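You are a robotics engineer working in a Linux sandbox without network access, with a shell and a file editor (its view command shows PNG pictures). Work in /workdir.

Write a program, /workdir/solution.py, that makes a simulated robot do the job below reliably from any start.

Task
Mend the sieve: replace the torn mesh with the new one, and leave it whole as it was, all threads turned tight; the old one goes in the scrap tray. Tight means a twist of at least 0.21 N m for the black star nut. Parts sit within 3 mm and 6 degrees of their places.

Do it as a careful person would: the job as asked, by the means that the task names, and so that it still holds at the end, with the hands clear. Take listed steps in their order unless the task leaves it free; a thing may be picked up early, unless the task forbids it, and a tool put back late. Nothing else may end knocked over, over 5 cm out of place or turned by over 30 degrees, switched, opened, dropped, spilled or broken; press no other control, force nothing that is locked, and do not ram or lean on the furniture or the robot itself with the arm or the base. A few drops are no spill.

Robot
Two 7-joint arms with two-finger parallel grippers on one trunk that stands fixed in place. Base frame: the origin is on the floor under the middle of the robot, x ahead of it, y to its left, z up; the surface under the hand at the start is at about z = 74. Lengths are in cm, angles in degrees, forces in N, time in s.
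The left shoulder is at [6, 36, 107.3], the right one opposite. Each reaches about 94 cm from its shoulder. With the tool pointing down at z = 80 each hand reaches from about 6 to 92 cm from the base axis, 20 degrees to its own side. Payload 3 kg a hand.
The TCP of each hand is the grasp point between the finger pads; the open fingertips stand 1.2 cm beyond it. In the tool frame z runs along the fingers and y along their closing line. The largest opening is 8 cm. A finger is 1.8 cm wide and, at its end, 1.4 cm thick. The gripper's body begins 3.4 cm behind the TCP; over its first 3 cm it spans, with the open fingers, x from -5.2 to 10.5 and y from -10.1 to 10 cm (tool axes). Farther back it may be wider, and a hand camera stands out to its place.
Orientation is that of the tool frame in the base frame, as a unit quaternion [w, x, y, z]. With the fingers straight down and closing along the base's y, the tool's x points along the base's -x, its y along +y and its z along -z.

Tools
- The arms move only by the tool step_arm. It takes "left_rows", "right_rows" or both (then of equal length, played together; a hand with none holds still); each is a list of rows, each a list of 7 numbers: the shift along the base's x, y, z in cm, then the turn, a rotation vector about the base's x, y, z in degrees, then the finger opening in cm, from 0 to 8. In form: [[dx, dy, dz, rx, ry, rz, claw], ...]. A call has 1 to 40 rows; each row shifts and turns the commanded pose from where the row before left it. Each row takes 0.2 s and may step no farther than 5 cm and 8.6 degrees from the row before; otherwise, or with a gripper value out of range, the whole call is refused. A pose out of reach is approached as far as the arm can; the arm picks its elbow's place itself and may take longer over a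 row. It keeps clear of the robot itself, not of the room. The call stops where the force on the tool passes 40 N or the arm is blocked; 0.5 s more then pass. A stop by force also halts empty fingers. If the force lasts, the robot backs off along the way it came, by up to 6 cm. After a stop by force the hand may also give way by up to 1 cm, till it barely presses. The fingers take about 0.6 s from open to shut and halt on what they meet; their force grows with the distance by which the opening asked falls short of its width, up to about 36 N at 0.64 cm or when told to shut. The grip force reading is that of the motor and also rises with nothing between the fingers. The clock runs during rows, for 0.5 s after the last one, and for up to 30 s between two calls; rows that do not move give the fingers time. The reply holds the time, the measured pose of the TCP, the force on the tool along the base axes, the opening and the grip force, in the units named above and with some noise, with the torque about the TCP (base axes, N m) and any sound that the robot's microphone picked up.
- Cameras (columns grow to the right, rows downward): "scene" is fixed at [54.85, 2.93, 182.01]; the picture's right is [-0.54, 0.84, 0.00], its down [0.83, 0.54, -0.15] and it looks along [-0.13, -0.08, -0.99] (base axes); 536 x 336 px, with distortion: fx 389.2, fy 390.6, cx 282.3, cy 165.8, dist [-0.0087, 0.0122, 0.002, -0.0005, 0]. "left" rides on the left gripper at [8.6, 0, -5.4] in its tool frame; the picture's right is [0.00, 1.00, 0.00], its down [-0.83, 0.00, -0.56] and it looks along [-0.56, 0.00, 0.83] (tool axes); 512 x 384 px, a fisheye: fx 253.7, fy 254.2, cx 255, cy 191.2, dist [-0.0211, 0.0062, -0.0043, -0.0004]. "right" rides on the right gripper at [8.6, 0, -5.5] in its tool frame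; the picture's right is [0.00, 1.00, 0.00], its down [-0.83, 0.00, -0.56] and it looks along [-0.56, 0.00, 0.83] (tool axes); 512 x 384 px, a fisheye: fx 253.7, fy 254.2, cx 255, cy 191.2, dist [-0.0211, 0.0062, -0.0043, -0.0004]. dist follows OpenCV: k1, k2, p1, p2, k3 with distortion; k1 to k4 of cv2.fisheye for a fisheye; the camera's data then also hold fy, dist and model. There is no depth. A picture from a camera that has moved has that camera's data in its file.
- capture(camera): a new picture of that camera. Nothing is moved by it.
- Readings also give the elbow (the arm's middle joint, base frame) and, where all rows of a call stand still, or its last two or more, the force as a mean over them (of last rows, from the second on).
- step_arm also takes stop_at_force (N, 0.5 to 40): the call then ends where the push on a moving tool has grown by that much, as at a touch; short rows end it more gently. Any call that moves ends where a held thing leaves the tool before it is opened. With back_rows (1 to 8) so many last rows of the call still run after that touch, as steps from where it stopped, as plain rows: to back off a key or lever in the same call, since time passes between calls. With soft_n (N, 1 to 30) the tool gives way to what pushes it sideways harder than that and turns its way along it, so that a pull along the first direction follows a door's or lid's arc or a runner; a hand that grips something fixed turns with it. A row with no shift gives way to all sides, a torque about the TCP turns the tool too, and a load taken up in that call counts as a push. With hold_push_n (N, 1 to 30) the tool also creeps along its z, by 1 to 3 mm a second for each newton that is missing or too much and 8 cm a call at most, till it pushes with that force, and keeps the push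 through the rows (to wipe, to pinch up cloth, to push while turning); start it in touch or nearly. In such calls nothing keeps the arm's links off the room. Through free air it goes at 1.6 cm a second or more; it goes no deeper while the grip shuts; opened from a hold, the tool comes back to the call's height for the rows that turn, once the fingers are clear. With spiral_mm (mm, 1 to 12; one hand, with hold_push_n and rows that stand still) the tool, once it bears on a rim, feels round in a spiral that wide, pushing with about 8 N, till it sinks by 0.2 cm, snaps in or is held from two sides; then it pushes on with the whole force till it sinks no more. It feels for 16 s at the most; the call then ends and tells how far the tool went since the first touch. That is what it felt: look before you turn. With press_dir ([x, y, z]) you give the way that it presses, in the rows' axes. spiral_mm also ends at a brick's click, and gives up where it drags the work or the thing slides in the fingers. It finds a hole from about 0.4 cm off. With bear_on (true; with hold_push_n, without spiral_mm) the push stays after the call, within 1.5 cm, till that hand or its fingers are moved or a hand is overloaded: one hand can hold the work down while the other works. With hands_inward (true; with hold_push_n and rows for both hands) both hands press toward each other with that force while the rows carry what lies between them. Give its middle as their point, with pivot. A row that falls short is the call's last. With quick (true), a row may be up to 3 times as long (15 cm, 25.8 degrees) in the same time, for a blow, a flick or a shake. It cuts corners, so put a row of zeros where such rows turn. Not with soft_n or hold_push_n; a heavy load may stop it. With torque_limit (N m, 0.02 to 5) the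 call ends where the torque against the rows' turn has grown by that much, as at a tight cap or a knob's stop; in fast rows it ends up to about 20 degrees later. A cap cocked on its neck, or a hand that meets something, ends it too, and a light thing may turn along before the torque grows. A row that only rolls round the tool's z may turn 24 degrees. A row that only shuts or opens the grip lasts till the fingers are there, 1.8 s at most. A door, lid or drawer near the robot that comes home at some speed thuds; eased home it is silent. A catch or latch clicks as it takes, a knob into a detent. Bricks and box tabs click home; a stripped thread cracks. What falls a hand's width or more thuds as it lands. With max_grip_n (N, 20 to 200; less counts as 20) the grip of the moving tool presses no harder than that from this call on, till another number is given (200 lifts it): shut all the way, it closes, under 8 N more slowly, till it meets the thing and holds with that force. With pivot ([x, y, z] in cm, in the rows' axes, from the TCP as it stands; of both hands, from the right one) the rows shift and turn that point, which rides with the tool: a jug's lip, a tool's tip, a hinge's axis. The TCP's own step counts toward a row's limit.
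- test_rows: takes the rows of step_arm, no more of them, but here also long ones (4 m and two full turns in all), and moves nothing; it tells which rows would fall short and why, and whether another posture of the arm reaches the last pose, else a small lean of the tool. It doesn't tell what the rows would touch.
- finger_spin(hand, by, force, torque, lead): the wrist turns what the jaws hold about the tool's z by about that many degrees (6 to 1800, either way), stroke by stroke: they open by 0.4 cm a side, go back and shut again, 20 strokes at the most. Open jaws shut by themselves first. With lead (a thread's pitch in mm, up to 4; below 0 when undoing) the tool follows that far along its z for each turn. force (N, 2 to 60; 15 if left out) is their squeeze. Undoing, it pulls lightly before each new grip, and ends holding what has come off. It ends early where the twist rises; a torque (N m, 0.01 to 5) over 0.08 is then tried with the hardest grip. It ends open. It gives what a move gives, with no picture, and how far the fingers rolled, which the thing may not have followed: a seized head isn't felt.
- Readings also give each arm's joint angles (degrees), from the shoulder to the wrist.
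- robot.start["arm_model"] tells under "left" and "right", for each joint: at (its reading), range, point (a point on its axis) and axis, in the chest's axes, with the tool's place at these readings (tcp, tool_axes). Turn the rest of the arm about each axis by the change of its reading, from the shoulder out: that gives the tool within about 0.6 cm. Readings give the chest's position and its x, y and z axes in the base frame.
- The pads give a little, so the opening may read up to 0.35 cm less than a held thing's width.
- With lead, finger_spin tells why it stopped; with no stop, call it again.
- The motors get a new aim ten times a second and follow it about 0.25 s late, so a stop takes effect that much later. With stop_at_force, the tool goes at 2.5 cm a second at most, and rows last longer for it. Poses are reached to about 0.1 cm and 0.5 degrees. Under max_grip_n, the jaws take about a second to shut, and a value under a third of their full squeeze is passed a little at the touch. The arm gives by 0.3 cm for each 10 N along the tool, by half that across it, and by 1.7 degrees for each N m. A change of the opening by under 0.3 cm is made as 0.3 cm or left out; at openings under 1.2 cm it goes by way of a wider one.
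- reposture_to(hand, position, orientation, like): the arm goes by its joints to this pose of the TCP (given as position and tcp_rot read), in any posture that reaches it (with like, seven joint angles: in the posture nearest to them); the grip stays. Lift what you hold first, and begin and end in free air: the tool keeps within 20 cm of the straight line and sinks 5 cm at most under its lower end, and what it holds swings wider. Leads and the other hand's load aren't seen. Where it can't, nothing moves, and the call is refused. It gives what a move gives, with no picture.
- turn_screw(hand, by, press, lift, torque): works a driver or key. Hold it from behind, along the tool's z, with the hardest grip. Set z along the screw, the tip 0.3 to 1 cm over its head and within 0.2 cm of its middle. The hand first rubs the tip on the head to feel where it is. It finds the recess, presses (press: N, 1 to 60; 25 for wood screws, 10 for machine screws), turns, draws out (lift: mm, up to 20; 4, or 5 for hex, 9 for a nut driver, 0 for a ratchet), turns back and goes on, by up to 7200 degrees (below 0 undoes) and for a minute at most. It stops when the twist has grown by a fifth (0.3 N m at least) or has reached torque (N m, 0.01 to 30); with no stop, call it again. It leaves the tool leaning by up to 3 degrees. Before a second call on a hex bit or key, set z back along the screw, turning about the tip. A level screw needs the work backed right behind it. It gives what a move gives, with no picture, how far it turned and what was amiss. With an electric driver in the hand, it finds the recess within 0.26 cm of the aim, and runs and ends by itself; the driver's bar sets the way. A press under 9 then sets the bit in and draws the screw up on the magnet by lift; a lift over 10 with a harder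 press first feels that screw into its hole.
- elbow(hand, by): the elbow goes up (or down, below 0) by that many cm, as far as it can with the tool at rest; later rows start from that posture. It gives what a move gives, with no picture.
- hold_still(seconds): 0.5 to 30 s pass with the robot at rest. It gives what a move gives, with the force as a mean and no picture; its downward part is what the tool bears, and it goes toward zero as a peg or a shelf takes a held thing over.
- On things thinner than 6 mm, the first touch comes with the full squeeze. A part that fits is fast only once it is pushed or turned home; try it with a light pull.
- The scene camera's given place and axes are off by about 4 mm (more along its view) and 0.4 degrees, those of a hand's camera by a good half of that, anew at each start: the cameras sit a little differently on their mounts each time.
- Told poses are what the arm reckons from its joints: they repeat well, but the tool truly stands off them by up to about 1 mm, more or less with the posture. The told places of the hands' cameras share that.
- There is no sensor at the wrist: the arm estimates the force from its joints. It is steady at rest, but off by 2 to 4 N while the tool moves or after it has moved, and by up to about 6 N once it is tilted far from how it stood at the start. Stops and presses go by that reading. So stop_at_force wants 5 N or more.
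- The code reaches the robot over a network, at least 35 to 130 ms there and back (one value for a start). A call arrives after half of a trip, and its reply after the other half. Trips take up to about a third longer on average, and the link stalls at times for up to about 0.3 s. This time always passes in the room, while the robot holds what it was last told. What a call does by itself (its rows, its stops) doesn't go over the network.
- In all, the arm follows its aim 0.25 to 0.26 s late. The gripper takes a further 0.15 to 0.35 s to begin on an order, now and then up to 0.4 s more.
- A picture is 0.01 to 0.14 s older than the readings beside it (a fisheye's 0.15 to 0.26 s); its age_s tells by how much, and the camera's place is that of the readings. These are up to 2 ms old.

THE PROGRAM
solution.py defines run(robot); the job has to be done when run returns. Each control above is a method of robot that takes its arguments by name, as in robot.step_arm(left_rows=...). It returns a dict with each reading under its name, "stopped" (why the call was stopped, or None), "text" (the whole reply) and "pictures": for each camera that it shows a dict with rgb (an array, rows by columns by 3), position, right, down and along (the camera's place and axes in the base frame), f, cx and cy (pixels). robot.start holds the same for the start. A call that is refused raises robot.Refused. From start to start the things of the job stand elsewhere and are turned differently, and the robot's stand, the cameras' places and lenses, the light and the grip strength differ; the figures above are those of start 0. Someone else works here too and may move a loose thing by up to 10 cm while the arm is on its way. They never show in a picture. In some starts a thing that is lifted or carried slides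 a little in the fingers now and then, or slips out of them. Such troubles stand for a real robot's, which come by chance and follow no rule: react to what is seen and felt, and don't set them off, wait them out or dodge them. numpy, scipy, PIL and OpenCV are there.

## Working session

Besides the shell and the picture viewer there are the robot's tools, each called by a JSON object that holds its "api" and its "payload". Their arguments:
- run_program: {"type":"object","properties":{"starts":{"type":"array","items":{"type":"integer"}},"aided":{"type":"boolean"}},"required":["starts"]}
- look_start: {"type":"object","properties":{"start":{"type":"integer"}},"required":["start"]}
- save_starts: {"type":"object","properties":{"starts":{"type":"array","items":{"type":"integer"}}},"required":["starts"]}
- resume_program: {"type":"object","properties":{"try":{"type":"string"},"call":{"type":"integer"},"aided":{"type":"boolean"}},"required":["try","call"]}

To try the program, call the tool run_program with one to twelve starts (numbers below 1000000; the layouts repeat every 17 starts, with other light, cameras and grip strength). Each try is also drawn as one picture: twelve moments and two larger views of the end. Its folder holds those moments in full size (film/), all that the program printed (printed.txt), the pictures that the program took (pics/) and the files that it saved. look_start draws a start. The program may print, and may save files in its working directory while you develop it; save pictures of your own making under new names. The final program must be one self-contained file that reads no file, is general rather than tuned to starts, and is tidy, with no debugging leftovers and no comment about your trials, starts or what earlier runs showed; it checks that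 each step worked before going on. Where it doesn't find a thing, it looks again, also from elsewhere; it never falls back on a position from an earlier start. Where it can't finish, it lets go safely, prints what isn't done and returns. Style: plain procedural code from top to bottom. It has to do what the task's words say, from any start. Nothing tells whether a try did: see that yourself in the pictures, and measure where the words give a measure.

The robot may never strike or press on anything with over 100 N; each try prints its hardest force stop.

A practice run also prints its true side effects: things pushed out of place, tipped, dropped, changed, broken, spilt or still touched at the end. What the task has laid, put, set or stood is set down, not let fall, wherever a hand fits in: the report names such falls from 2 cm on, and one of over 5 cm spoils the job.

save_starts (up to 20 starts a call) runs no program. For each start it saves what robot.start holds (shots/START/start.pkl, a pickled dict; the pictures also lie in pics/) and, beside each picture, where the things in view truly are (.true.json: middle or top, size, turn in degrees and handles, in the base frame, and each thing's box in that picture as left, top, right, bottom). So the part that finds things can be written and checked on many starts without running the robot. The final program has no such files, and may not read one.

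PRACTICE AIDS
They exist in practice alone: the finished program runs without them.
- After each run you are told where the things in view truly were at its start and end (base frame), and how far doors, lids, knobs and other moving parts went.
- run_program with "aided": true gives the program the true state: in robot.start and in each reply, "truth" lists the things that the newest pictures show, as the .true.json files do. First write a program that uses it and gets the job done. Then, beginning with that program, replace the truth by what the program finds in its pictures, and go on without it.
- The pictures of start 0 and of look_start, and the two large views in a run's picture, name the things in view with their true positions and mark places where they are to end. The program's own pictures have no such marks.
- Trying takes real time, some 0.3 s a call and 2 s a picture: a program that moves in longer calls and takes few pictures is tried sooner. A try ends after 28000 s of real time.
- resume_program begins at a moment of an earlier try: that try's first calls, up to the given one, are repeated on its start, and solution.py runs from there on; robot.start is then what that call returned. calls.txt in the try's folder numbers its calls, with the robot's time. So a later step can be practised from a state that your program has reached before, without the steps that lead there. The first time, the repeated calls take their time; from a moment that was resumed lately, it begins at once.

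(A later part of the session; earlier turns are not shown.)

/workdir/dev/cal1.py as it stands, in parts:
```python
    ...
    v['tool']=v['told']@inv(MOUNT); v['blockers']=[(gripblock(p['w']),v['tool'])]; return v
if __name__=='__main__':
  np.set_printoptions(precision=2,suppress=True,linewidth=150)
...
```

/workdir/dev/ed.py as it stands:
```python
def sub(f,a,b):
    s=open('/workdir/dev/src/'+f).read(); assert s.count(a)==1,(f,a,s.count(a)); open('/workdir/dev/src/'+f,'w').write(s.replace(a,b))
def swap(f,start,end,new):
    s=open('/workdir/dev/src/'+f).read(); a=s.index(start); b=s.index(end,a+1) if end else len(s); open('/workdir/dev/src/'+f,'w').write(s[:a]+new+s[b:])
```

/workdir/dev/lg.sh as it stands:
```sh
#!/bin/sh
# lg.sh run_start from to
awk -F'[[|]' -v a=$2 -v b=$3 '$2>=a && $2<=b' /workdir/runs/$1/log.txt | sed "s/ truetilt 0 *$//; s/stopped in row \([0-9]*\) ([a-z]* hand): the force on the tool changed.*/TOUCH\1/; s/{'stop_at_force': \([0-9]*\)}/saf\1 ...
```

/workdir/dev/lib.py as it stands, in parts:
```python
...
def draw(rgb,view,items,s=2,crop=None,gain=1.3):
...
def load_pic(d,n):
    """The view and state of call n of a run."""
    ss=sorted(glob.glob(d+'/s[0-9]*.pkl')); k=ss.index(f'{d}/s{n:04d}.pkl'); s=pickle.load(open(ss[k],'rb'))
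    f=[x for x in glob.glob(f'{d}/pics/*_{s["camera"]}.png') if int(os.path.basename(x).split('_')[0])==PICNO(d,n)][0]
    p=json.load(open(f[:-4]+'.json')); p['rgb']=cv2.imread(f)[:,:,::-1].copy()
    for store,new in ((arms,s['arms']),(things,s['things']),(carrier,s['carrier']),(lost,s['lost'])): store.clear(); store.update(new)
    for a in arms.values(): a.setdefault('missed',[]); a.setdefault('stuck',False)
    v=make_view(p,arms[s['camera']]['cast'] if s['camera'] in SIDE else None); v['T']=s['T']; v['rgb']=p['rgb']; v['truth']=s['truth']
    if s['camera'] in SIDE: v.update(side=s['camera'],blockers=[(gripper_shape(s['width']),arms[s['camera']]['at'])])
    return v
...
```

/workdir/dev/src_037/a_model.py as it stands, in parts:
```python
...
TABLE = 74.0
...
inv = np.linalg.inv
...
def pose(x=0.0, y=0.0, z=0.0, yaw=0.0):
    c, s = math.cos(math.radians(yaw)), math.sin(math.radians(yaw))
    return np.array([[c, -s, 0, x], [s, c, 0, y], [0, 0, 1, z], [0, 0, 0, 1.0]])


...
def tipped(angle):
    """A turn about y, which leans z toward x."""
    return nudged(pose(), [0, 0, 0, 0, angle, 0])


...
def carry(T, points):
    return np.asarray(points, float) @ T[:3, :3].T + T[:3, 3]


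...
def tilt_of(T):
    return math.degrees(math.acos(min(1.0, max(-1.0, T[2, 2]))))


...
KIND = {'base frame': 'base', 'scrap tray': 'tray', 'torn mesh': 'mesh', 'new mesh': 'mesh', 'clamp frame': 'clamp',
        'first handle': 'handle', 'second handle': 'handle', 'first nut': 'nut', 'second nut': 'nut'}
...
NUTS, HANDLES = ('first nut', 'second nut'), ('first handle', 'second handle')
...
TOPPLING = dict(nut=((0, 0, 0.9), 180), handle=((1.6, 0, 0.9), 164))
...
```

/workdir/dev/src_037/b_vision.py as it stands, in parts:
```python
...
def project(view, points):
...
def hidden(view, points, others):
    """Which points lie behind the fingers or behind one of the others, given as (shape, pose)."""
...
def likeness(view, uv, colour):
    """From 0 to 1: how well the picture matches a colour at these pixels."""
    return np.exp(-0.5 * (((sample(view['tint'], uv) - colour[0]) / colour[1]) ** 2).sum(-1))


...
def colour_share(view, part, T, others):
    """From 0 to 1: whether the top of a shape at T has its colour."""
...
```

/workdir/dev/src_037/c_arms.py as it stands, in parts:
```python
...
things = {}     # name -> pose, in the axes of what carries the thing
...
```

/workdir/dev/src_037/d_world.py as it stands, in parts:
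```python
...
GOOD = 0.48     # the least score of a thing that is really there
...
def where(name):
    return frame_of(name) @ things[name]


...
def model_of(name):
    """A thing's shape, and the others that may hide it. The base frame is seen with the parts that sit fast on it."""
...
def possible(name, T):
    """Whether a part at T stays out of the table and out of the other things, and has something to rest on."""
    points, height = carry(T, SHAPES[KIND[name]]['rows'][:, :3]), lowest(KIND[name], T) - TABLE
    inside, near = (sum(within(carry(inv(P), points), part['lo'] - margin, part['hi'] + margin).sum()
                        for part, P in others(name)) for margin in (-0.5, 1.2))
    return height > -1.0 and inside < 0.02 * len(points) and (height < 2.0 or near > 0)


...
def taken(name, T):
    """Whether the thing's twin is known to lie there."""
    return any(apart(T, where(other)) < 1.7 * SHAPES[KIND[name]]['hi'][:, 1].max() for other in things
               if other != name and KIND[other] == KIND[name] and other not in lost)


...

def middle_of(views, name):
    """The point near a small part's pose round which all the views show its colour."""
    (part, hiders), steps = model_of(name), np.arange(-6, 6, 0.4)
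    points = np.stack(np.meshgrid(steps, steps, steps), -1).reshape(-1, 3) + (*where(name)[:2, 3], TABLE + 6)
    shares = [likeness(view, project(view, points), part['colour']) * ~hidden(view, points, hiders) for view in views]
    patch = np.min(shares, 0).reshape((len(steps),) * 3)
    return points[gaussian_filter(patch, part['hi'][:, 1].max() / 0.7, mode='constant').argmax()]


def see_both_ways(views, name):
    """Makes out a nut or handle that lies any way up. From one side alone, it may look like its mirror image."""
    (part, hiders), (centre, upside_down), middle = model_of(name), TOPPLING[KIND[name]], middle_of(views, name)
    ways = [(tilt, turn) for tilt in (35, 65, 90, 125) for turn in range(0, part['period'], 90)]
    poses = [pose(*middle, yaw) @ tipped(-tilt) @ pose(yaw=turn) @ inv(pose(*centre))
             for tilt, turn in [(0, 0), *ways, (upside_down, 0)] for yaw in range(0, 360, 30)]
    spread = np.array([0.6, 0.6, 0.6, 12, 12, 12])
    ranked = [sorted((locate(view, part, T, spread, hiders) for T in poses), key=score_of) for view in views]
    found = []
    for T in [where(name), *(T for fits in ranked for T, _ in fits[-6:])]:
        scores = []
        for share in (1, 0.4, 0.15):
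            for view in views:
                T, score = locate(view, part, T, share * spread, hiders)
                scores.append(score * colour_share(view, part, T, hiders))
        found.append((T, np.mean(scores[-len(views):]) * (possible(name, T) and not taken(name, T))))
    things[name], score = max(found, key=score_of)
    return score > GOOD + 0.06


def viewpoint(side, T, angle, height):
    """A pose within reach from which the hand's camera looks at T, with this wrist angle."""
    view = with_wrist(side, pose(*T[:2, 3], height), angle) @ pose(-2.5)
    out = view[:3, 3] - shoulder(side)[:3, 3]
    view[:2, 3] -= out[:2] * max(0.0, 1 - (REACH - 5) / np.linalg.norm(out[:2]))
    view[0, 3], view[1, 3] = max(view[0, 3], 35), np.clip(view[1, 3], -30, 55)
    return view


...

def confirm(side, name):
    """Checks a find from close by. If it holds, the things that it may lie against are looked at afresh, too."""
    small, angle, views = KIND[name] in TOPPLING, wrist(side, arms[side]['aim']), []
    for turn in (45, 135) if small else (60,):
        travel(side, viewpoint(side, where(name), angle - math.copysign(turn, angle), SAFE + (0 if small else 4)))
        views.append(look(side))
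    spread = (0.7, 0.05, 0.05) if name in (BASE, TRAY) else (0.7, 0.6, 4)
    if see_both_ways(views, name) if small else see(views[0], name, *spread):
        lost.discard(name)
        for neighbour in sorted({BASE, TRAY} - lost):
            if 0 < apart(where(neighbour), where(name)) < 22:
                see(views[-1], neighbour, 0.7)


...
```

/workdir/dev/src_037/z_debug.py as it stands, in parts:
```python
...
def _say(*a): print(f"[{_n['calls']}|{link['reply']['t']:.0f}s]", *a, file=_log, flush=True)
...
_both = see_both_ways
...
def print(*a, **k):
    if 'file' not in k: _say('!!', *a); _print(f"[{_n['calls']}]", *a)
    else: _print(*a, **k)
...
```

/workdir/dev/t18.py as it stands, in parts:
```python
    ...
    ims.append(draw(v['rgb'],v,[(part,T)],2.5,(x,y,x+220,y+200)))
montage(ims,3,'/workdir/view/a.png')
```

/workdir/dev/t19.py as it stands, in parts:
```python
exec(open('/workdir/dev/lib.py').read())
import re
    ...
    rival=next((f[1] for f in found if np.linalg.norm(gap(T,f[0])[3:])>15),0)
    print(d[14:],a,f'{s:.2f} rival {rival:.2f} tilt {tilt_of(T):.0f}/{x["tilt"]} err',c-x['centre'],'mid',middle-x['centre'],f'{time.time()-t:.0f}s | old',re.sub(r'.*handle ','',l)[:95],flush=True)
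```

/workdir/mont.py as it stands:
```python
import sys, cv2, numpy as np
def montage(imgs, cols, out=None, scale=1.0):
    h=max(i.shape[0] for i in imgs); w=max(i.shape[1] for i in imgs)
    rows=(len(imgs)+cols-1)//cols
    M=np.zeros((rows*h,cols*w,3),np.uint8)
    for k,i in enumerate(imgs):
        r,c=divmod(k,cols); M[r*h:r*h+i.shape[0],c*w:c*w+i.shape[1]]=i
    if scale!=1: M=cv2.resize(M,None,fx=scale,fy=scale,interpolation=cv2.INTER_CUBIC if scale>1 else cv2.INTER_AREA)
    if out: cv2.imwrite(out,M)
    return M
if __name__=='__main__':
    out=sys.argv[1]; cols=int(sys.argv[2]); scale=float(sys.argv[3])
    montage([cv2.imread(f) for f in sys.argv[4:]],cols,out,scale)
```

```bash
cd /workdir && sh dev/lg.sh 038_start8 286 332 200 | grep -v search; grep -n 'both\|!!\|STEP\|DROP' runs/038_start8/log.txt | cut -c1-210 | tail -32
```

```text
[286|583s] step r n1 [46.55 -10.05 83.13] aim (46.54 -10.14 83.07 y-22.4 t30.6) F[2.5 -1.5 -1.1] w2.9 j3 -60.5 
[287|585s] step r n3 [46.55 -10.06 83.13] aim (46.54 -10.14 83.07 y-22.4 t30.6) F[2.5 -1.6 -1.1] w3.99 j3 -60.5 
[288|586s] step r n1 [46.55 -10.06 83.13] aim (46.54 -10.14 83.07 y-22.4 t30.6) F[2.5 -1.7 -1.0] w0.0 j3 -60.5 
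[288|586s] !! Trying again: the first nut slipped out of the fingers
[289|588s] step r n1 [46.55 -10.06 83.13] aim (46.55 -10.06 83.13 y-22.5 t30.6) F[2.5 -1.6 -1.0] w0.79 j3 -60.5 
[290|589s] step r n2 [46.53 -10.1 87.98] aim (46.55 -10.06 88.00 y-22.5 t30.6) F[2.4 0.0 1.4] w0.79 j3 -73.0 
[291|590s] step r n2 [46.62 -10.06 92.93] aim (46.55 -10.06 93.00 y-22.5 t30.6) F[1.7 -1.1 0.2] w0.79 j3 -94.0 
[292|593s] repo r n0 [42.52 -20.61 98.92] aim (46.55 -10.06 93.00 y-22.5 t30.6) F[0.9 -1.3 -0.2] w0.79 j3 -38.6 stopped (right hand): the arm was blocked; the commanded pose is now the measured one
[293|595s] step r n6 [41.65 -21.22 99.93] aim (31.00 -32.00 120.00 y0.0 t0.0) F[2.0 0.6 1.2] w0.79 j3 -31.6 stopped in row 2 (right hand): the arm was blocked (forearm on something outside); the comma
[293|595s] !! Trying again: stopped in row 2 (right hand): the arm was blocked (forearm on something outside); the commanded pose is now the measured one
[294|597s] repo r n0 [41.32 -22.4 102.21] aim (41.65 -21.22 99.93 y-11.2 t7.1) F[0.6 -0.8 0.6] w0.79 j3 -24.8 stopped (right hand): the arm was blocked; the commanded pose is now the measured one
[295|598s] step r n6 [40.67 -22.86 103.19] aim (31.00 -32.00 120.00 y0.0 t0.0) F[0.0 -0.6 0.0] w0.79 j3 -20.4 stopped in row 2 (right hand): the arm was blocked (forearm on something outside); the com
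[295|598s] !! Trying again: stopped in row 2 (right hand): the arm was blocked (forearm on something outside); the commanded pose is now the measured one
[296|600s] repo r n0 [40.25 -24.18 105.5] aim (40.67 -22.86 103.19 y-9.1 t6.0) F[1.1 -1.9 1.0] w0.79 j3 -14.7 stopped (right hand): the arm was blocked; the commanded pose is now the measured one
[297|602s] step r n5 [38.6 -25.24 107.54] aim (31.00 -32.00 120.00 y0.0 t0.0) F[1.5 0.0 -0.2] w0.79 j3 -10.1 stopped in row 3 (right hand): the arm was blocked; the commanded pose is now the measured 
[297|602s] !! Trying again: stopped in row 3 (right hand): the arm was blocked; the commanded pose is now the measured one
[298|604s] repo r n0 [30.99 -32.01 119.98] aim (38.60 -25.24 107.54 y-6.3 t4.8) F[1.6 -0.6 -0.4] w0.79 j3 0.3 
[299|605s] step r n1 [31.0 -32.01 119.98] aim (31.00 -32.00 120.00 y0.0 t0.0) F[1.9 -0.7 -0.7] w0.79 j3 0.3 
[300|608s] repo l n0 [44.91 -8.76 93.0] aim (30.99 31.87 120.00 y0.2 t0.1) F[-0.5 0.5 0.2] w4.06 j3 3.2 
[301|608s] step l n1 [45.01 -8.81 92.98] aim (44.95 -8.76 93.00 y-39.0 t0.0) F[-1.9 0.6 0.4] w4.06 j3 3.2 
[302|609s] step l n1 [45.02 -8.82 93.0] aim (44.95 -8.76 93.00 y-39.0 t0.0) F[-1.8 0.5 0.3] w4.06 j3 3.2 
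[303|609s] toppled left first nut [0.81 0.81 0.81 0.81 0.8 0.8] 0.81 (46.64 -10.54 76.13 y62.0 t179.5)
[304|617s] step l n6 [46.43 -8.03 88.03] aim (46.37 -8.05 88.00 y-83.9 t0.0) F[-2.0 0.3 -0.5] w4.06 j3 7.1 
[305|618s] step l n1 [46.42 -8.01 88.02] aim (46.37 -8.05 88.00 y-83.9 t0.0) F[-2.2 0.3 -0.4] w4.06 j3 7.1 
[307|621s] step l n11 [49.18 -10.25 87.99] aim (49.12 -10.27 88.00 y-173.9 t0.0) F[-1.1 0.9 0.1] w4.06 j3 23.2 
[308|622s] step l n1 [49.21 -10.2 88.02] aim (49.12 -10.27 88.00 y-173.9 t0.0) F[-2.1 2.1 0.3] w4.06 j3 23.2 
[309|622s] both first nut [(0.88 0.85) (0.02 0.46) (0.27 0.21) (0.01 0.45)] (46.89 -10.69 75.68 y12.9 t178.5) err [-0.09 0.02 0.08] y9.9 truetilt 180 
[309|622s] see scrap tray [0.9] (64.82 -17.71 74.01 y89.7 t0.0) err [-0.18 0.09 0.06] y-0.3
[310|632s] step l n2 [49.16 -10.21 93.0] aim (49.12 -10.27 93.00 y-173.9 t0.0) F[-1.4 0.3 -0.6] w4.06 j3 25.2 
[311|636s] repo l n0 [30.93 32.0 119.99] aim (49.12 -10.27 93.00 y-173.9 t0.0) F[-1.0 0.7 0.1] w4.06 j3 0.5 
[312|636s] step l n1 [31.11 32.01 119.98] aim (31.00 32.00 120.00 y0.0 t0.0) F[-1.7 -1.7 0.2] w4.06 j3 0.2 
[313|638s] repo r n0 [35.54 -31.13 117.25] aim (31.00 -32.00 120.00 y0.0 t0.0) F[1.9 -0.6 1.1] w0.79 j3 -7.4 stopped (right hand): the arm was blocked; the commanded pose is now the measured one
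[314|641s] step r n8 [46.58 -10.47 92.98] aim (46.56 -10.38 93.00 y-42.4 t31.0) F[2.5 -0.7 1.1] w3.99 j3 93.7 
[315|642s] step r n3 [46.56 -10.5 82.58] aim (46.56 -10.38 82.56 y-42.4 t31.0) F[1.3 0.5 -0.2] w3.99 j3 119.3 
[316|642s] see first nut [0.75] (46.91 -10.62 75.59 y5.3 t179.0) err [-0.08 0.08 -0.01] y2.3 truetilt 180 
[317|644s] step r n2 [45.66 -9.61 77.49] aim (45.65 -9.52 77.53 y-42.3 t30.7) F[2.5 -1.6 1.4] w3.99 j3 129.1 
[318|644s] see first nut [0.63] (46.93 -10.68 75.63 y-0.9 t179.0) err [-0.06 0.02 0.03] y-3.9 truetilt 180 
[319|646s] step r n5 [46.7 -10.42 75.55] aim (46.67 -10.31 75.54 y-42.4 t30.8) F[1.2 -0.3 0.1] w3.99 j3 132.6 saf7 
[320|648s] step r n1 [46.7 -10.44 75.54] aim (46.67 -10.32 75.54 y-42.4 t30.8) F[1.2 -0.6 0.0] w2.77 j3 132.6 
[321|649s] step r n7 [46.66 -10.45 86.02] aim (46.67 -10.34 86.03 y-42.4 t30.8) F[1.4 -0.1 -0.7] w2.77 j3 111.6 
[322|651s] step r n4 [46.66 -10.43 91.02] aim (46.67 -10.35 91.03 y-42.4 t30.8) F[1.9 -1.2 -0.1] w2.77 j3 99.0 
[323|656s] repo r n0 [46.81 -10.3 91.03] aim (46.67 -10.35 91.03 y-42.4 t30.8) F[3.2 -0.8 -1.7] w2.77 j3 -39.4 
[324|656s] step r n1 [46.85 -10.22 90.99] aim (46.84 -10.28 91.03 y102.9 t55.0) F[2.3 -1.1 -1.6] w2.77 j3 -39.3 
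[325|658s] step r n4 [46.84 -10.26 81.01] aim (46.84 -10.28 81.03 y102.9 t55.0) F[3.7 -0.1 -2.1] w2.77 j3 -34.6 
[326|658s] load first nut [0.57 0.61] (0.39 0.03 -0.09 y-48.5 t150.0) err [-0.07 0.2 -0.09] y-20.3 truetilt 95
[327|659s] step r n2 [46.83 -10.28 76.95] aim (46.86 -10.27 76.96 y102.8 t55.0) F[2.7 0.9 -0.1] w2.77 j3 -32.2 
[328|661s] step r n3 [46.87 -10.17 75.86] aim (46.86 -10.27 75.81 y102.8 t55.0) F[2.5 2.2 2.8] w2.74 j3 -31.5 saf7 
[329|662s] step r n1 [46.83 -10.27 75.76] aim (46.86 -10.27 75.81 y102.8 t55.0) F[2.4 2.0 -0.3] w3.46 j3 -31.5 
[330|663s] step r n3 [46.91 -10.27 82.85] aim (46.86 -10.27 82.81 y102.8 t55.0) F[2.5 -0.7 -1.1] w3.46 j3 -35.8 
[330|663s] !! Trying again: the first nut needed another grip
[331|664s] step r n2 [46.93 -10.23 87.95] aim (46.91 -10.27 88.00 y103.1 t54.9) F[3.1 -0.8 -1.8] w3.46 j3 -37.7 
[332|665s] step r n2 [46.83 -10.23 92.96] aim (46.91 -10.27 93.00 y103.1 t54.9) F[3.7 0.7 -0.9] w3.46 j3 -39.0 
137:[113|221s] STEP unscrew second nut
148:[123|240s]   both first nut [(0.56, 0.58), (0.17, 0.44), (0.42, 0.09), (0.45, 0.01)] (47.09 -9.90 73.86 y-172.2 t9.1) err [-0.11  0.11 -0.15] y0.8 truetilt 180 
233:[192|383s] DROP second nut 2.7 3.0 (63.11 3.28 82.96 y-166.3 t0.1)
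238:[196|390s] !! Trying again: the second nut slipped out of the fingers
253:[210|412s]   both second nut [(0.43, 0.83), (0.34, 0.84), (0.33, 0.81), (0.3, 0.83)] (60.73 7.78 79.52 y-18.0 t99.5) err [-6.52 -9.36  2.29] y16.0 truetilt 0 FAILED
279:[229|479s]   both second nut [(0.81, 0.78), (0.8, 0.78), (0.8, 0.78), (0.8, 0.78)] (66.46 17.40 76.31 y147.0 t0.5) err [-0.03 -0.    0.01] y1.0 truetilt 0 
281:[229|479s] STEP take_off second nut
300:[245|507s] STEP put_on first nut
308:[251|515s] !! Trying again: the first nut is not where it was
319:[261|531s]   both first nut [(0.9, 0.78), (0.07, 0.44), (0.07, 0.39), (0.03, 0.43)] (47.00 -10.08 75.70 y175.4 t178.9) err [-0.08  0.03  0.1 ] y-11.6 truetilt 180 
344:[284|581s] DROP first nut 7.5 0.3 (47.10 -10.07 75.64 y103.7 t179.3)
349:[288|586s] !! Trying again: the first nut slipped out of the fingers
355:[293|595s] !! Trying again: stopped in row 2 (right hand): the arm was blocked (forearm on something outside); the commanded pose is now the measured one
358:[295|598s] !! Trying again: stopped in row 2 (right hand): the arm was blocked (forearm on something outside); the commanded pose is now the measured one
361:[297|602s] !! Trying again: stopped in row 3 (right hand): the arm was blocked; the commanded pose is now the measured one
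374:[309|622s]   both first nut [(0.88, 0.85), (0.02, 0.46), (0.27, 0.21), (0.01, 0.45)] (46.89 -10.69 75.68 y12.9 t178.5) err [-0.09  0.02  0.08] y9.9 truetilt 180 
398:[330|663s] !! Trying again: the first nut needed another grip
413:[344|689s]   both first nut [(0.69, 0.66), (0.09, 0.45), (0.01, 0.46), (0.34, 0.12)] (46.76 -9.93 75.42 y107.8 t89.2) err [-0.13 -0.    0.03] y-27.2 truetilt 90 FAILED
423:[353|720s]   both first nut [(0.65, 0.81), (0.53, 0.8), (0.53, 0.79), (0.57, 0.72)] (46.44 26.62 75.51 y89.8 t72.4) err [-2.77 -0.14  0.95] y4.8 truetilt 0 FAILED
435:[364|751s]   both first nut [(0.11, 0.57), (0.41, 0.2), (0.37, 0.2), (0.24, 0.3)] (47.79 -11.29 75.92 y-71.4 t100.6) err [0.42 0.15 0.37] y-26.4 truetilt 90 FAILED
445:[373|780s]   both first nut [(0.62, 0.09), (0.58, 0.02), (0.39, 0.0), (0.04, 0.29)] (44.07 26.78 76.93 y-178.8 t74.4) err [-4.36  0.81  2.34] y-23.8 truetilt 0 FAILED
455:[382|813s]   both first nut [(0.58, 0.67), (0.54, 0.52), (0.48, 0.52), (0.48, 0.5)] (46.84 -9.94 75.40 y107.8 t89.8) err [-0.05 -0.01  0.  ] y-27.2 truetilt 90 
473:[398|848s] !! Trying again: the first nut needed another grip
484:[408|867s]   both first nut [(0.16, 0.75), (0.13, 0.76), (0.12, 0.72), (0.11, 0.7)] (37.14 -6.28 75.83 y-166.3 t62.6) err [-8.05  3.73  0.8 ] y25.7 truetilt 90 FAILED
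497:[420|902s]   both first nut [(0.78, 0.69), (0.14, 0.38), (0.11, 0.39), (0.02, 0.45)] (46.57 -9.77 75.40 y21.7 t89.4) err [-0.1  0.   0. ] y-26.3 truetilt 90 
519:[439|945s] !! Trying again: the first nut needed another grip
529:[449|962s]   both first nut [(0.72, 0.86), (0.72, 0.86), (0.72, 0.86), (0.72, 0.86)] (46.21 -10.07 74.10 y75.2 t0.9) err [-0.1   0.02  0.1 ] y1.2 truetilt 0 
555:[469|998s] STEP put_on second nut
563:[476|1007s] DROP second nut 9.7 0.3 (49.12 25.96 74.04 y145.6 t0.4)
568:[480|1012s] !! Trying again: the second nut slipped out of the fingers
580:[491|1032s]   both second nut [(0.51, 0.04), (0.08, 0.46), (0.05, 0.48), (0.05, 0.19)] (49.67 26.64 75.80 y147.6 t26.4) err [-0.07  0.91  1.71] y2.6 truetilt 0 FAILED
590:[500|1068s]   both second nut [(0.87, 0.85), (0.87, 0.85), (0.87, 0.85), (0.87, 0.85)] (49.45 25.94 74.08 y-153.4 t1.6) err [-0.07 -0.06  0.08] y1.6 truetilt 0 
```

View /workdir/runs/038_start8/film.png

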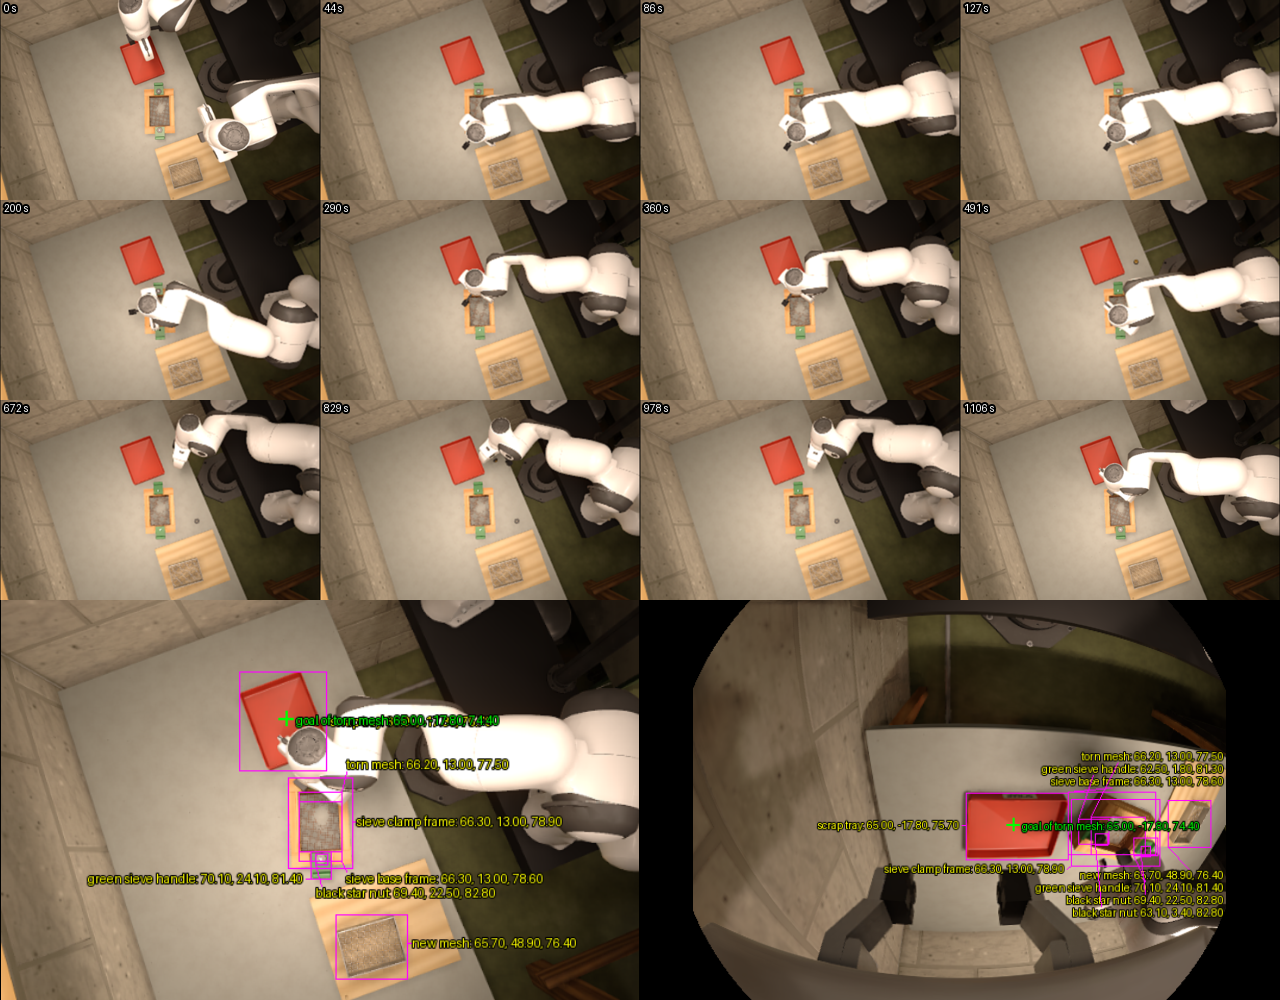

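```bash
cd /workdir && cat > dev/t22.py <<'E'
exec(open('/workdir/dev/lib.py').read())
import re
cases=[]
for d in sorted(glob.glob('/workdir/runs/038_start*')):
    ns=[int(os.path.basename(f)[1:5]) for f in sorted(glob.glob(d+'/s[0-9]*.pkl'))]
    for l in open(d+'/log.txt'):
        m=re.match(r'\[(\d+)\|\d+s\]\s+both (\w+ \w+)',l)
        if m: b=int(m[1]); cases.append((d,ns[ns.index(b)-1],b,m[2],'FAILED' in l))
if __name__=='__main__' and len(sys.argv)<2:
    ims=[]
    for d,a,b,name,bad in cases:
        va=load_pic(d,a); vb=load_pic(d,b); c=carry(where(name),[0,0,.8])
        xs=[x for x in (va['truth']+vb['truth']) if 'nut' in x['name']]
        if not xs: continue
        x=min(xs,key=lambda x:np.linalg.norm(x['centre']-c))
        if np.linalg.norm((x['centre']-c)[:2])>4: continue
        print(d[14:],b,bad,x['tilt'],'rough',c-x['centre'],'mid',middle_of([va,vb],name)-x['centre'])
        two=[]
        for v in (va,vb):
            uv=project(v,np.array(x['centre'])); X0,Y0=int(np.clip(uv[0]-55,0,400)),int(np.clip(uv[1]-55,0,270))
            two.append(draw(v['rgb'],v,[],1.5,(X0,Y0,X0+110,Y0+110))[:164,:164])
        im=np.hstack(two); cv2.putText(im,f'{d[24:]}:{b} t{x["tilt"]} {"F"*bad}',(3,12),0,.45,(0,255,255),1); ims.append(im)
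    montage(ims,5,'/workdir/view/a.png')
E
python dev/t22.py
```

```text
038_start0 100 False 90 rough [ 0.52 -0.95 -0.93] mid [-2.29 -1.75 -0.1 ]
038_start12 107 False 7 rough [0.07 0.04 0.19] mid [0.17 0.31 0.3 ]
038_start12 196 True 0 rough [-3.1   0.49  0.61] mid [ 0.08 -0.16  0.1 ]
038_start12 228 True 0 rough [0.01 3.8  2.12] mid [-4.79 -0.99  0.4 ]
038_start13 90 False 180 rough [ 0.05  0.17 -0.1 ] mid [-4.75  1.76 -5.5 ]
038_start13 195 True 180 rough [-0.09 -2.22  1.88] mid [-4.9   2.17  0.4 ]
038_start13 215 True 180 rough [ 0.76 -2.25  2.27] mid [-2.44  2.13  0.8 ]
038_start13 229 True 180 rough [ 1.01 -2.24  2.  ] mid [-2.19  0.14  0.8 ]
038_start14 92 True 90 rough [ 0.54  1.82 -0.32] mid [-0.67  3.13  0.7 ]
038_start14 110 True 90 rough [ 0.04  0.1  -0.39] mid [-5.57  3.01  0.3 ]
038_start15 122 False 0 rough [ 0.12 -0.19 -0.04] mid [-0.27  0.18  0.5 ]
038_start2 98 False 21 rough [-0.35  0.28  0.65] mid [-4.86  4.94 -3.2 ]
038_start2 204 False 0 rough [ 0.03 -0.09 -0.35] mid [-5.15 -3.67 -2.3 ]
038_start2 219 False 0 rough [-0.85  0.12  1.53] mid [ 0.74 -0.28  0.9 ]
038_start2 234 False 0 rough [-0.91  0.07  1.6 ] mid [ 0.97 -0.88  0.1 ]
038_start2 249 True 0 rough [0.21 2.84 2.75] mid [-0.6   2.08  2.4 ]
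038_start2 258 True 0 rough [1.92 1.92 2.16] mid [-0.86  1.93  2.4 ]
038_start2 290 False 0 rough [ 1.48 -1.59  0.4 ] mid [ 1.07 -0.41  0.1 ]
038_start2 305 True 0 rough [ 0.15 -0.05 -0.15] mid [ 1.35 -1.25 -0.3 ]
038_start2 314 True 0 rough [1.91 1.84 2.06] mid [-2.08  1.05  1.6 ]
038_start2 346 False 0 rough [ 0.83 -2.12  0.13] mid [ 1.23 -0.48  0.1 ]
038_start2 361 True 0 rough [ 0.09 -0.2  -0.12] mid [ 1.26 -0.8   0.1 ]
038_start2 370 True 0 rough [1.83 1.83 2.05] mid [-1.76  1.05  1.6 ]
038_start2 390 True 0 rough [ 0.08  0.16 -1.79] mid [ 0.88 -0.64  0.5 ]
038_start2 411 True 0 rough [-0.12 -1.38  0.47] mid [-5.6   2.65 -1.5 ]
038_start3 108 True 81 rough [-0.31  0.36  0.64] mid [-3.73  1.2  -7.  ]
038_start3 128 True 81 rough [-0.3   0.73  0.21] mid [-2.78  5.32 -7.  ]
038_start3 140 True 81 rough [ 0.32 -0.76 -0.68] mid [-4.3   1.28 -7.  ]
038_start8 95 False 180 rough [-0.07  0.24  0.35] mid [-5.26  1.03  0.5 ]
038_start8 123 False 180 rough [ 0.12 -0.04  0.22] mid [-3.87 -2.45  0.8 ]
038_start8 229 False 0 rough [ 0.08 -0.31  0.17] mid [-0.69 -0.35  0.5 ]
038_start8 261 False 180 rough [-0.28  0.23  0.55] mid [-3.87 -2.57  0.4 ]
038_start8 309 False 180 rough [-0.36  0.17  0.53] mid [-3.96 -2.64  0.8 ]
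038_start8 344 True 90 rough [-0.09 -0.06  0.01] mid [-3.92 -2.1   0.2 ]
038_start8 353 True 0 rough [ 0.54 -3.28  2.08] mid [-2.65  0.32  1.2 ]
038_start8 364 True 90 rough [0.72 0.06 0.22] mid [-3.34 -3.06  0.2 ]
038_start8 373 True 0 rough [-0.51 -3.01  2.1 ] mid [-4.5   0.98  0.8 ]
038_start8 382 False 90 rough [ 0.07 -0.72 -0.13] mid [-1.15 -1.03  0.6 ]
038_start8 420 False 90 rough [-0.28 -0.05  0.19] mid [-2.69 -2.35  0.2 ]
038_start8 449 False 0 rough [-0.1   0.1   0.31] mid [-0.89 -0.31  0.4 ]
038_start8 491 True 0 rough [-0.76  0.4   2.19] mid [-3.64  4.18  0.4 ]
038_start8 500 False 0 rough [-0.15 -0.2   0.49] mid [-0.55  0.2   0.4 ]
```

View /workdir/view/a.png

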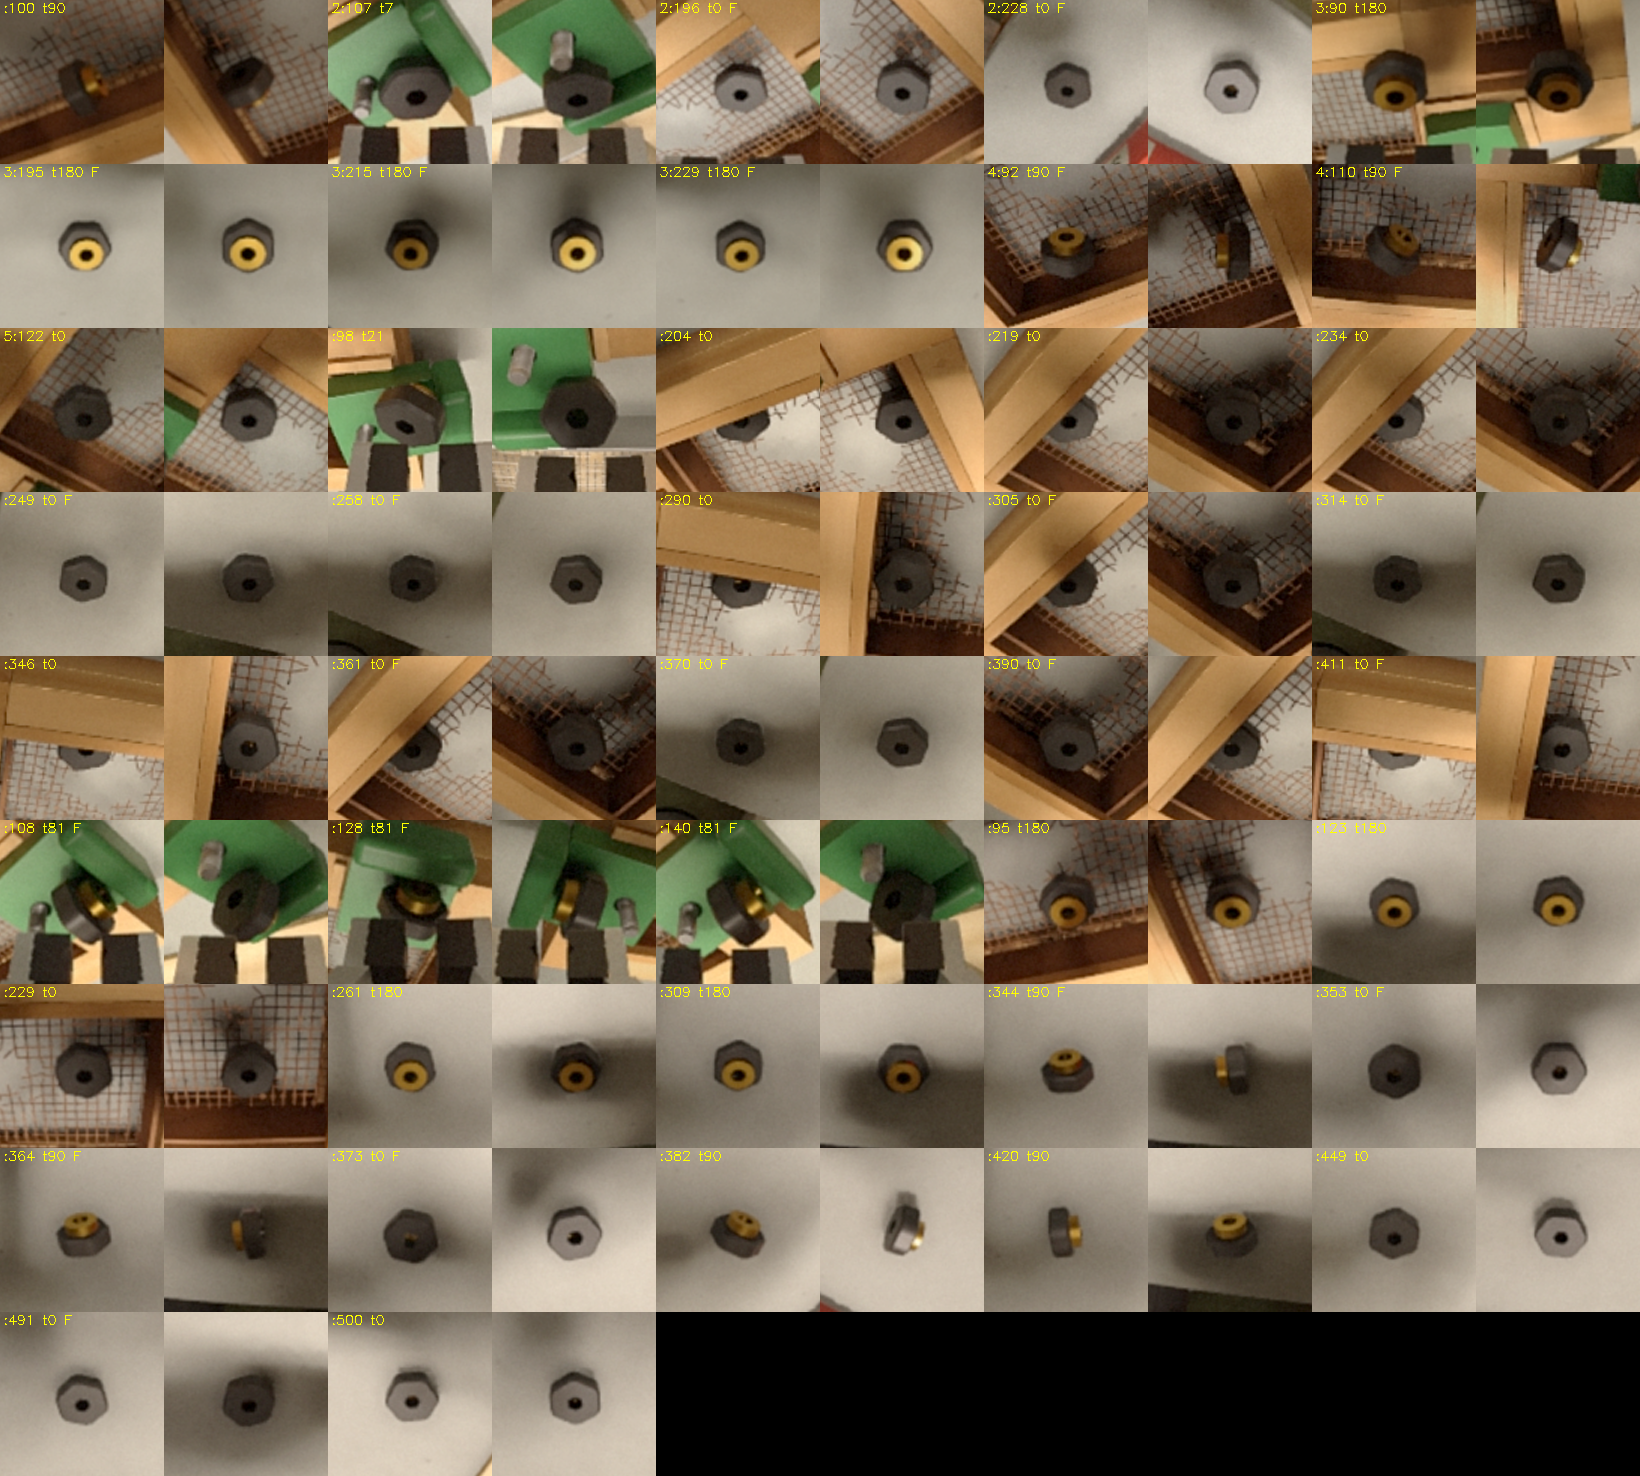

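```bash
cd /workdir && python - <<'E'
exec(open('dev/ed.py').read())
swap('d_world.py','def middle_of(views, name):','def viewpoint(','''def middles_of(views, name, eye):
    """Where the middle of a small part may be, which a camera at eye saw at about its pose.

    A handle is where all the views show its green. A nut is too shiny for that, but it is on the line of sight.
    """
    (part, hiders), steps = model_of(name), np.arange(-6, 6, 0.4)
    seen = carry(where(name), TOPPLING[KIND[name]][0])
    if KIND[name] == 'nut':
        return [seen + farther * (seen - eye) / np.linalg.norm(seen - eye) for farther in (-1.5, 0, 1.5, 3)]
    points = np.stack(np.meshgrid(steps, steps, steps), -1).reshape(-1, 3) + (*seen[:2], TABLE + 6)
    shares = [likeness(view, project(view, points), part['colour']) * ~hidden(view, points, hiders) for view in views]
    return [points[gaussian_filter(np.min(shares, 0).reshape((len(steps),) * 3), 3.5, mode='constant').argmax()]]


def see_both_ways(views, name, eye):
    """Makes out a nut or handle that lies any way up. From one side alone, it may look like its mirror image."""
    (part, hiders), (centre, upside_down) = model_of(name), TOPPLING[KIND[name]]
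    ways = [(tilt, turn) for tilt in (35, 65, 90, 125) for turn in range(0, part['period'], 90)]
    poses = [pose(*middle, yaw) @ tipped(-tilt) @ pose(yaw=turn) @ inv(pose(*centre)) for yaw in range(0, 360, 30)
             for middle in middles_of(views, name, eye) for tilt, turn in [(0, 0), *ways, (upside_down, 0)]]
    spread = np.array([0.6, 0.6, 0.6, 12, 12, 12])
    ranked = [sorted((locate(view, part, T, spread, hiders) for T in poses), key=score_of) for view in views]
    found = []
    for T in [where(name), *(T for fits in ranked for T, _ in fits[-8:])]:
        scores = []
        for share in (1, 0.4, 0.15):
            for view in views:
                T, score = locate(view, part, T, share * spread, hiders)
                scores.append(score)
        colour = max(colour_share(view, part, T, hiders) for view in views)
        found.append((T, min(scores[-len(views):]) * colour * (possible(name, T) and not taken(name, T))))
    things[name], score = max(found, key=score_of)
    return score >= GOOD


''')
sub('d_world.py','''    poses = [pose(*middle, yaw) @ tipped(-tilt) @ pose(yaw=turn) @ inv(pose(*centre)) for yaw in range(0, 360, 30)
             for middle in middles_of(views, name, eye) for tilt, turn in [(0, 0), *ways, (upside_down, 0)]]''','''    poses = [pose(*middle, yaw) @ tipped(-tilt) @ pose(yaw=turn) @ inv(pose(*centre))
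             for middle in middles_of(views, name, eye)
             for tilt, turn in [(0, 0), *ways, (upside_down, 0)] for yaw in range(0, 360, 30)]''')
sub('d_world.py','def confirm(side, name):','def confirm(side, name, eye):')
sub('d_world.py','see_both_ways(views, name) if','see_both_ways(views, name, eye) if')
sub('d_world.py','        confirm(side, name)\n',"        confirm(side, name, view['T'][:3, 3])\n")
sub('z_debug.py','''def see_both_ways(views, name):
    _scores.clear(); ok = _both(views, name); _say('  both', name, sorted(zip(_scores[-78:][4::6], _scores[-78:][5::6]), key=sum)[::-1][:4]''','''def see_both_ways(views, name, eye):
    _scores.clear(); ok = _both(views, name, eye); _say('  both', name, sorted(zip(_scores[-102:][4::6], _scores[-102:][5::6]), key=min)[::-1][:4]''')
E
cat > dev/t23.py <<'E'
exec(open('/workdir/dev/lib.py').read())
import re
cases=[]
for d in sorted(glob.glob('/workdir/runs/038_start*')):
    ns=[int(os.path.basename(f)[1:5]) for f in sorted(glob.glob(d+'/s[0-9]*.pkl'))]
    for l in open(d+'/log.txt'):
        m=re.match(r'\[(\d+)\|\d+s\]\s+both (\w+ \w+)',l)
        if m: b=int(m[1]); cases.append((d,ns[ns.index(b)-2],ns[ns.index(b)-1],b,m[2],'FAILED' in l))
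cases=[c for c in cases if not (c[0].endswith('start2') and c[3]>310)]
_l=locate; sc=[]
def locate(*a):
    r=_l(*a); sc.append(r[1]); return r
for d,r,a,b,name,bad in cases[int(sys.argv[1])::2]:
    eye=load_pic(d,r)['T'][:3,3]; va=load_pic(d,a); vb=load_pic(d,b); c0=carry(where(name),[0,0,.8]); t=time.time()
    xs=[x for x in (va['truth']+vb['truth']) if 'nut' in x['name']]
    ok=see_both_ways([va,vb],name,eye); c=carry(where(name),[0,0,.8])
    x=min(xs,key=lambda x:np.linalg.norm(x['centre']-c),default=dict(centre=np.zeros(3),tilt=-1))
    tw=[n for n in NUTS if n!=name][0]
    print(d[14:],b,'old',not bad,'new',ok,'twin' if np.linalg.norm(where(tw)[:2,3]-x['centre'][:2])<1.5 else '',f'{max(map(min,zip(sc[-102:][4::6],sc[-102:][5::6]))):.2f} tilt {tilt_of(where(name)):.0f}/{x["tilt"]}','rough',c0-x['centre'],'err',c-x['centre'],f'{time.time()-t:.0f}s',flush=True)
E
(OMP_NUM_THREADS=1 timeout 570 python dev/t23.py 0 > /tmp/a0.txt 2>&1 &) ; OMP_NUM_THREADS=1 timeout 570 python dev/t23.py 1 > /tmp/a1.txt 2>&1; sleep 5; cat /tmp/a0.txt /tmp/a1.txt | sort
```

```text
038_start0 100 old True new True  0.55 tilt 91/90 rough [ 0.52 -0.95 -0.93] err [0.1  0.02 0.05] 17s
038_start12 107 old True new True  0.68 tilt 7/7 rough [0.07 0.04 0.19] err [0.04 0.05 0.06] 16s
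038_start12 196 old False new False  0.37 tilt 55/0 rough [-3.1   0.49  0.61] err [-2.61  0.72  0.47] 14s
038_start12 205 old False new False twin 0.27 tilt 68/0 rough [ 6.52 -6.92  0.83] err [ 6.95 -5.67  1.41] 23s
038_start12 219 old False new False twin 0.23 tilt 101/0 rough [-5.1  17.69  0.59] err [-5.28 16.32  0.52] 24s
038_start12 228 old False new False twin 0.75 tilt 3/0 rough [0.01 3.8  2.12] err [0.38 4.   2.27] 24s
038_start12 237 old False new False  0.28 tilt 80/0 rough [ -1.69 -10.04   0.22] err [  0.25 -11.02   2.82] 7s
038_start13 186 old False new False  0.45 tilt 104/0 rough [-7.93  1.73  0.17] err [-9.02  1.05  1.91] 10s
038_start13 195 old False new False twin 0.82 tilt 3/180 rough [-0.09 -2.22  1.88] err [-0.1  -2.19  1.78] 24s
038_start13 206 old False new False twin 0.13 tilt 101/180 rough [-24.69  -2.85   0.71] err [-24.1   -2.57   0.45] 23s
038_start13 215 old False new False twin 0.82 tilt 8/180 rough [ 0.76 -2.25  2.27] err [ 0.64 -1.68  2.07] 25s
038_start13 229 old False new False twin 0.82 tilt 6/180 rough [ 1.01 -2.24  2.  ] err [ 0.72 -1.81  1.87] 25s
038_start13 238 old False new False twin 0.72 tilt 119/180 rough [ -9.87 -25.21   0.81] err [-10.96 -25.52   1.09] 32s
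038_start13 90 old True new True  0.71 tilt 180/180 rough [ 0.05  0.17 -0.1 ] err [-0.02 -0.01  0.08] 21s
038_start14 110 old False new False  0.45 tilt 85/90 rough [ 0.04  0.1  -0.39] err [ 0.04 -0.35  0.08] 26s
038_start14 92 old False new False  0.50 tilt 105/90 rough [ 0.54  1.82 -0.32] err [1.59 3.66 0.53] 18s
038_start15 122 old True new True  0.76 tilt 0/0 rough [ 0.12 -0.19 -0.04] err [-0.05  0.02  0.01] 27s
038_start2 204 old True new True  0.74 tilt 2/0 rough [ 0.03 -0.09 -0.35] err [-0.07 -0.02  0.14] 19s
038_start2 219 old True new True  0.69 tilt 2/0 rough [-0.85  0.12  1.53] err [ 0.01 -0.07  0.01] 32s
038_start2 234 old True new True  0.60 tilt 2/0 rough [-0.91  0.07  1.6 ] err [ 0.01 -0.02  0.04] 28s
038_start2 249 old False new False twin 0.78 tilt 12/0 rough [0.21 2.84 2.75] err [-0.61  2.5   3.08] 27s
038_start2 258 old False new False twin 0.77 tilt 9/0 rough [1.92 1.92 2.16] err [2.11 1.25 2.83] 32s
038_start2 269 old False new False twin 0.17 tilt 81/0 rough [-5.79 14.44  0.78] err [-7.1  14.7  -0.16] 31s
038_start2 281 old False new False  0.34 tilt 57/0 rough [-1.77 25.44 -1.02] err [-2.02 25.98  1.17] 25s
038_start2 290 old True new False  0.52 tilt 85/0 rough [ 1.48 -1.59  0.4 ] err [ 1.64 -3.23  0.42] 22s
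038_start2 305 old False new True  0.70 tilt 2/0 rough [ 0.15 -0.05 -0.15] err [ 0.01 -0.02  0.11] 22s
038_start2 98 old True new True  0.62 tilt 22/21 rough [-0.35  0.28  0.65] err [-0.09 -0.05  0.04] 26s
038_start3 108 old False new True  0.55 tilt 81/81 rough [-0.31  0.36  0.64] err [0.04 0.13 0.04] 25s
038_start3 117 old False new False  0.13 tilt 34/81 rough [ 3.66  3.1  -6.9 ] err [ 2.73  2.7  -8.12] 22s
038_start3 128 old False new False  0.43 tilt 77/81 rough [-0.3   0.73  0.21] err [ 0.19 -0.    0.15] 24s
038_start3 140 old False new True  0.54 tilt 82/81 rough [ 0.32 -0.76 -0.68] err [0.03 0.12 0.05] 22s
038_start8 123 old True new True  0.85 tilt 179/180 rough [ 0.12 -0.04  0.22] err [-0.1   0.04  0.07] 36s
038_start8 210 old False new False  0.57 tilt 124/0 rough [-6.02 -8.42  0.02] err [-6.66 -8.28  0.7 ] 18s
038_start8 229 old True new True  0.78 tilt 0/0 rough [ 0.08 -0.31  0.17] err [-0.03  0.01 -0.01] 25s
038_start8 261 old True new True  0.79 tilt 179/180 rough [-0.28  0.23  0.55] err [-0.09  0.03  0.09] 29s
038_start8 309 old True new True  0.85 tilt 179/180 rough [-0.36  0.17  0.53] err [-0.09  0.01  0.08] 32s
038_start8 344 old False new True  0.66 tilt 89/90 rough [-0.09 -0.06  0.01] err [-0.13 -0.    0.03] 24s
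038_start8 353 old False new False twin 0.71 tilt 9/0 rough [ 0.54 -3.28  2.08] err [-0.09 -2.46  1.69] 28s
038_start8 364 old False new False  0.46 tilt 98/90 rough [0.72 0.06 0.22] err [-0.12  0.15  0.2 ] 25s
038_start8 373 old False new False twin 0.62 tilt 6/0 rough [-0.51 -3.01  2.1 ] err [-0.46 -2.54  1.77] 25s
038_start8 382 old True new True  0.58 tilt 90/90 rough [ 0.07 -0.72 -0.13] err [-0.04 -0.01 -0.02] 33s
038_start8 408 old False new False  0.17 tilt 61/90 rough [-6.52  7.77  0.3 ] err [-7.72  6.85  0.17] 25s
038_start8 420 old True new True  0.70 tilt 89/90 rough [-0.28 -0.05  0.19] err [-0.1  -0.   -0.01] 27s
038_start8 449 old True new True  0.72 tilt 1/0 rough [-0.1   0.1   0.31] err [-0.09  0.03  0.09] 36s
038_start8 95 old True new True  0.74 tilt 179/180 rough [-0.07  0.24  0.35] err [-0.07 -0.06  0.09] 26s
```

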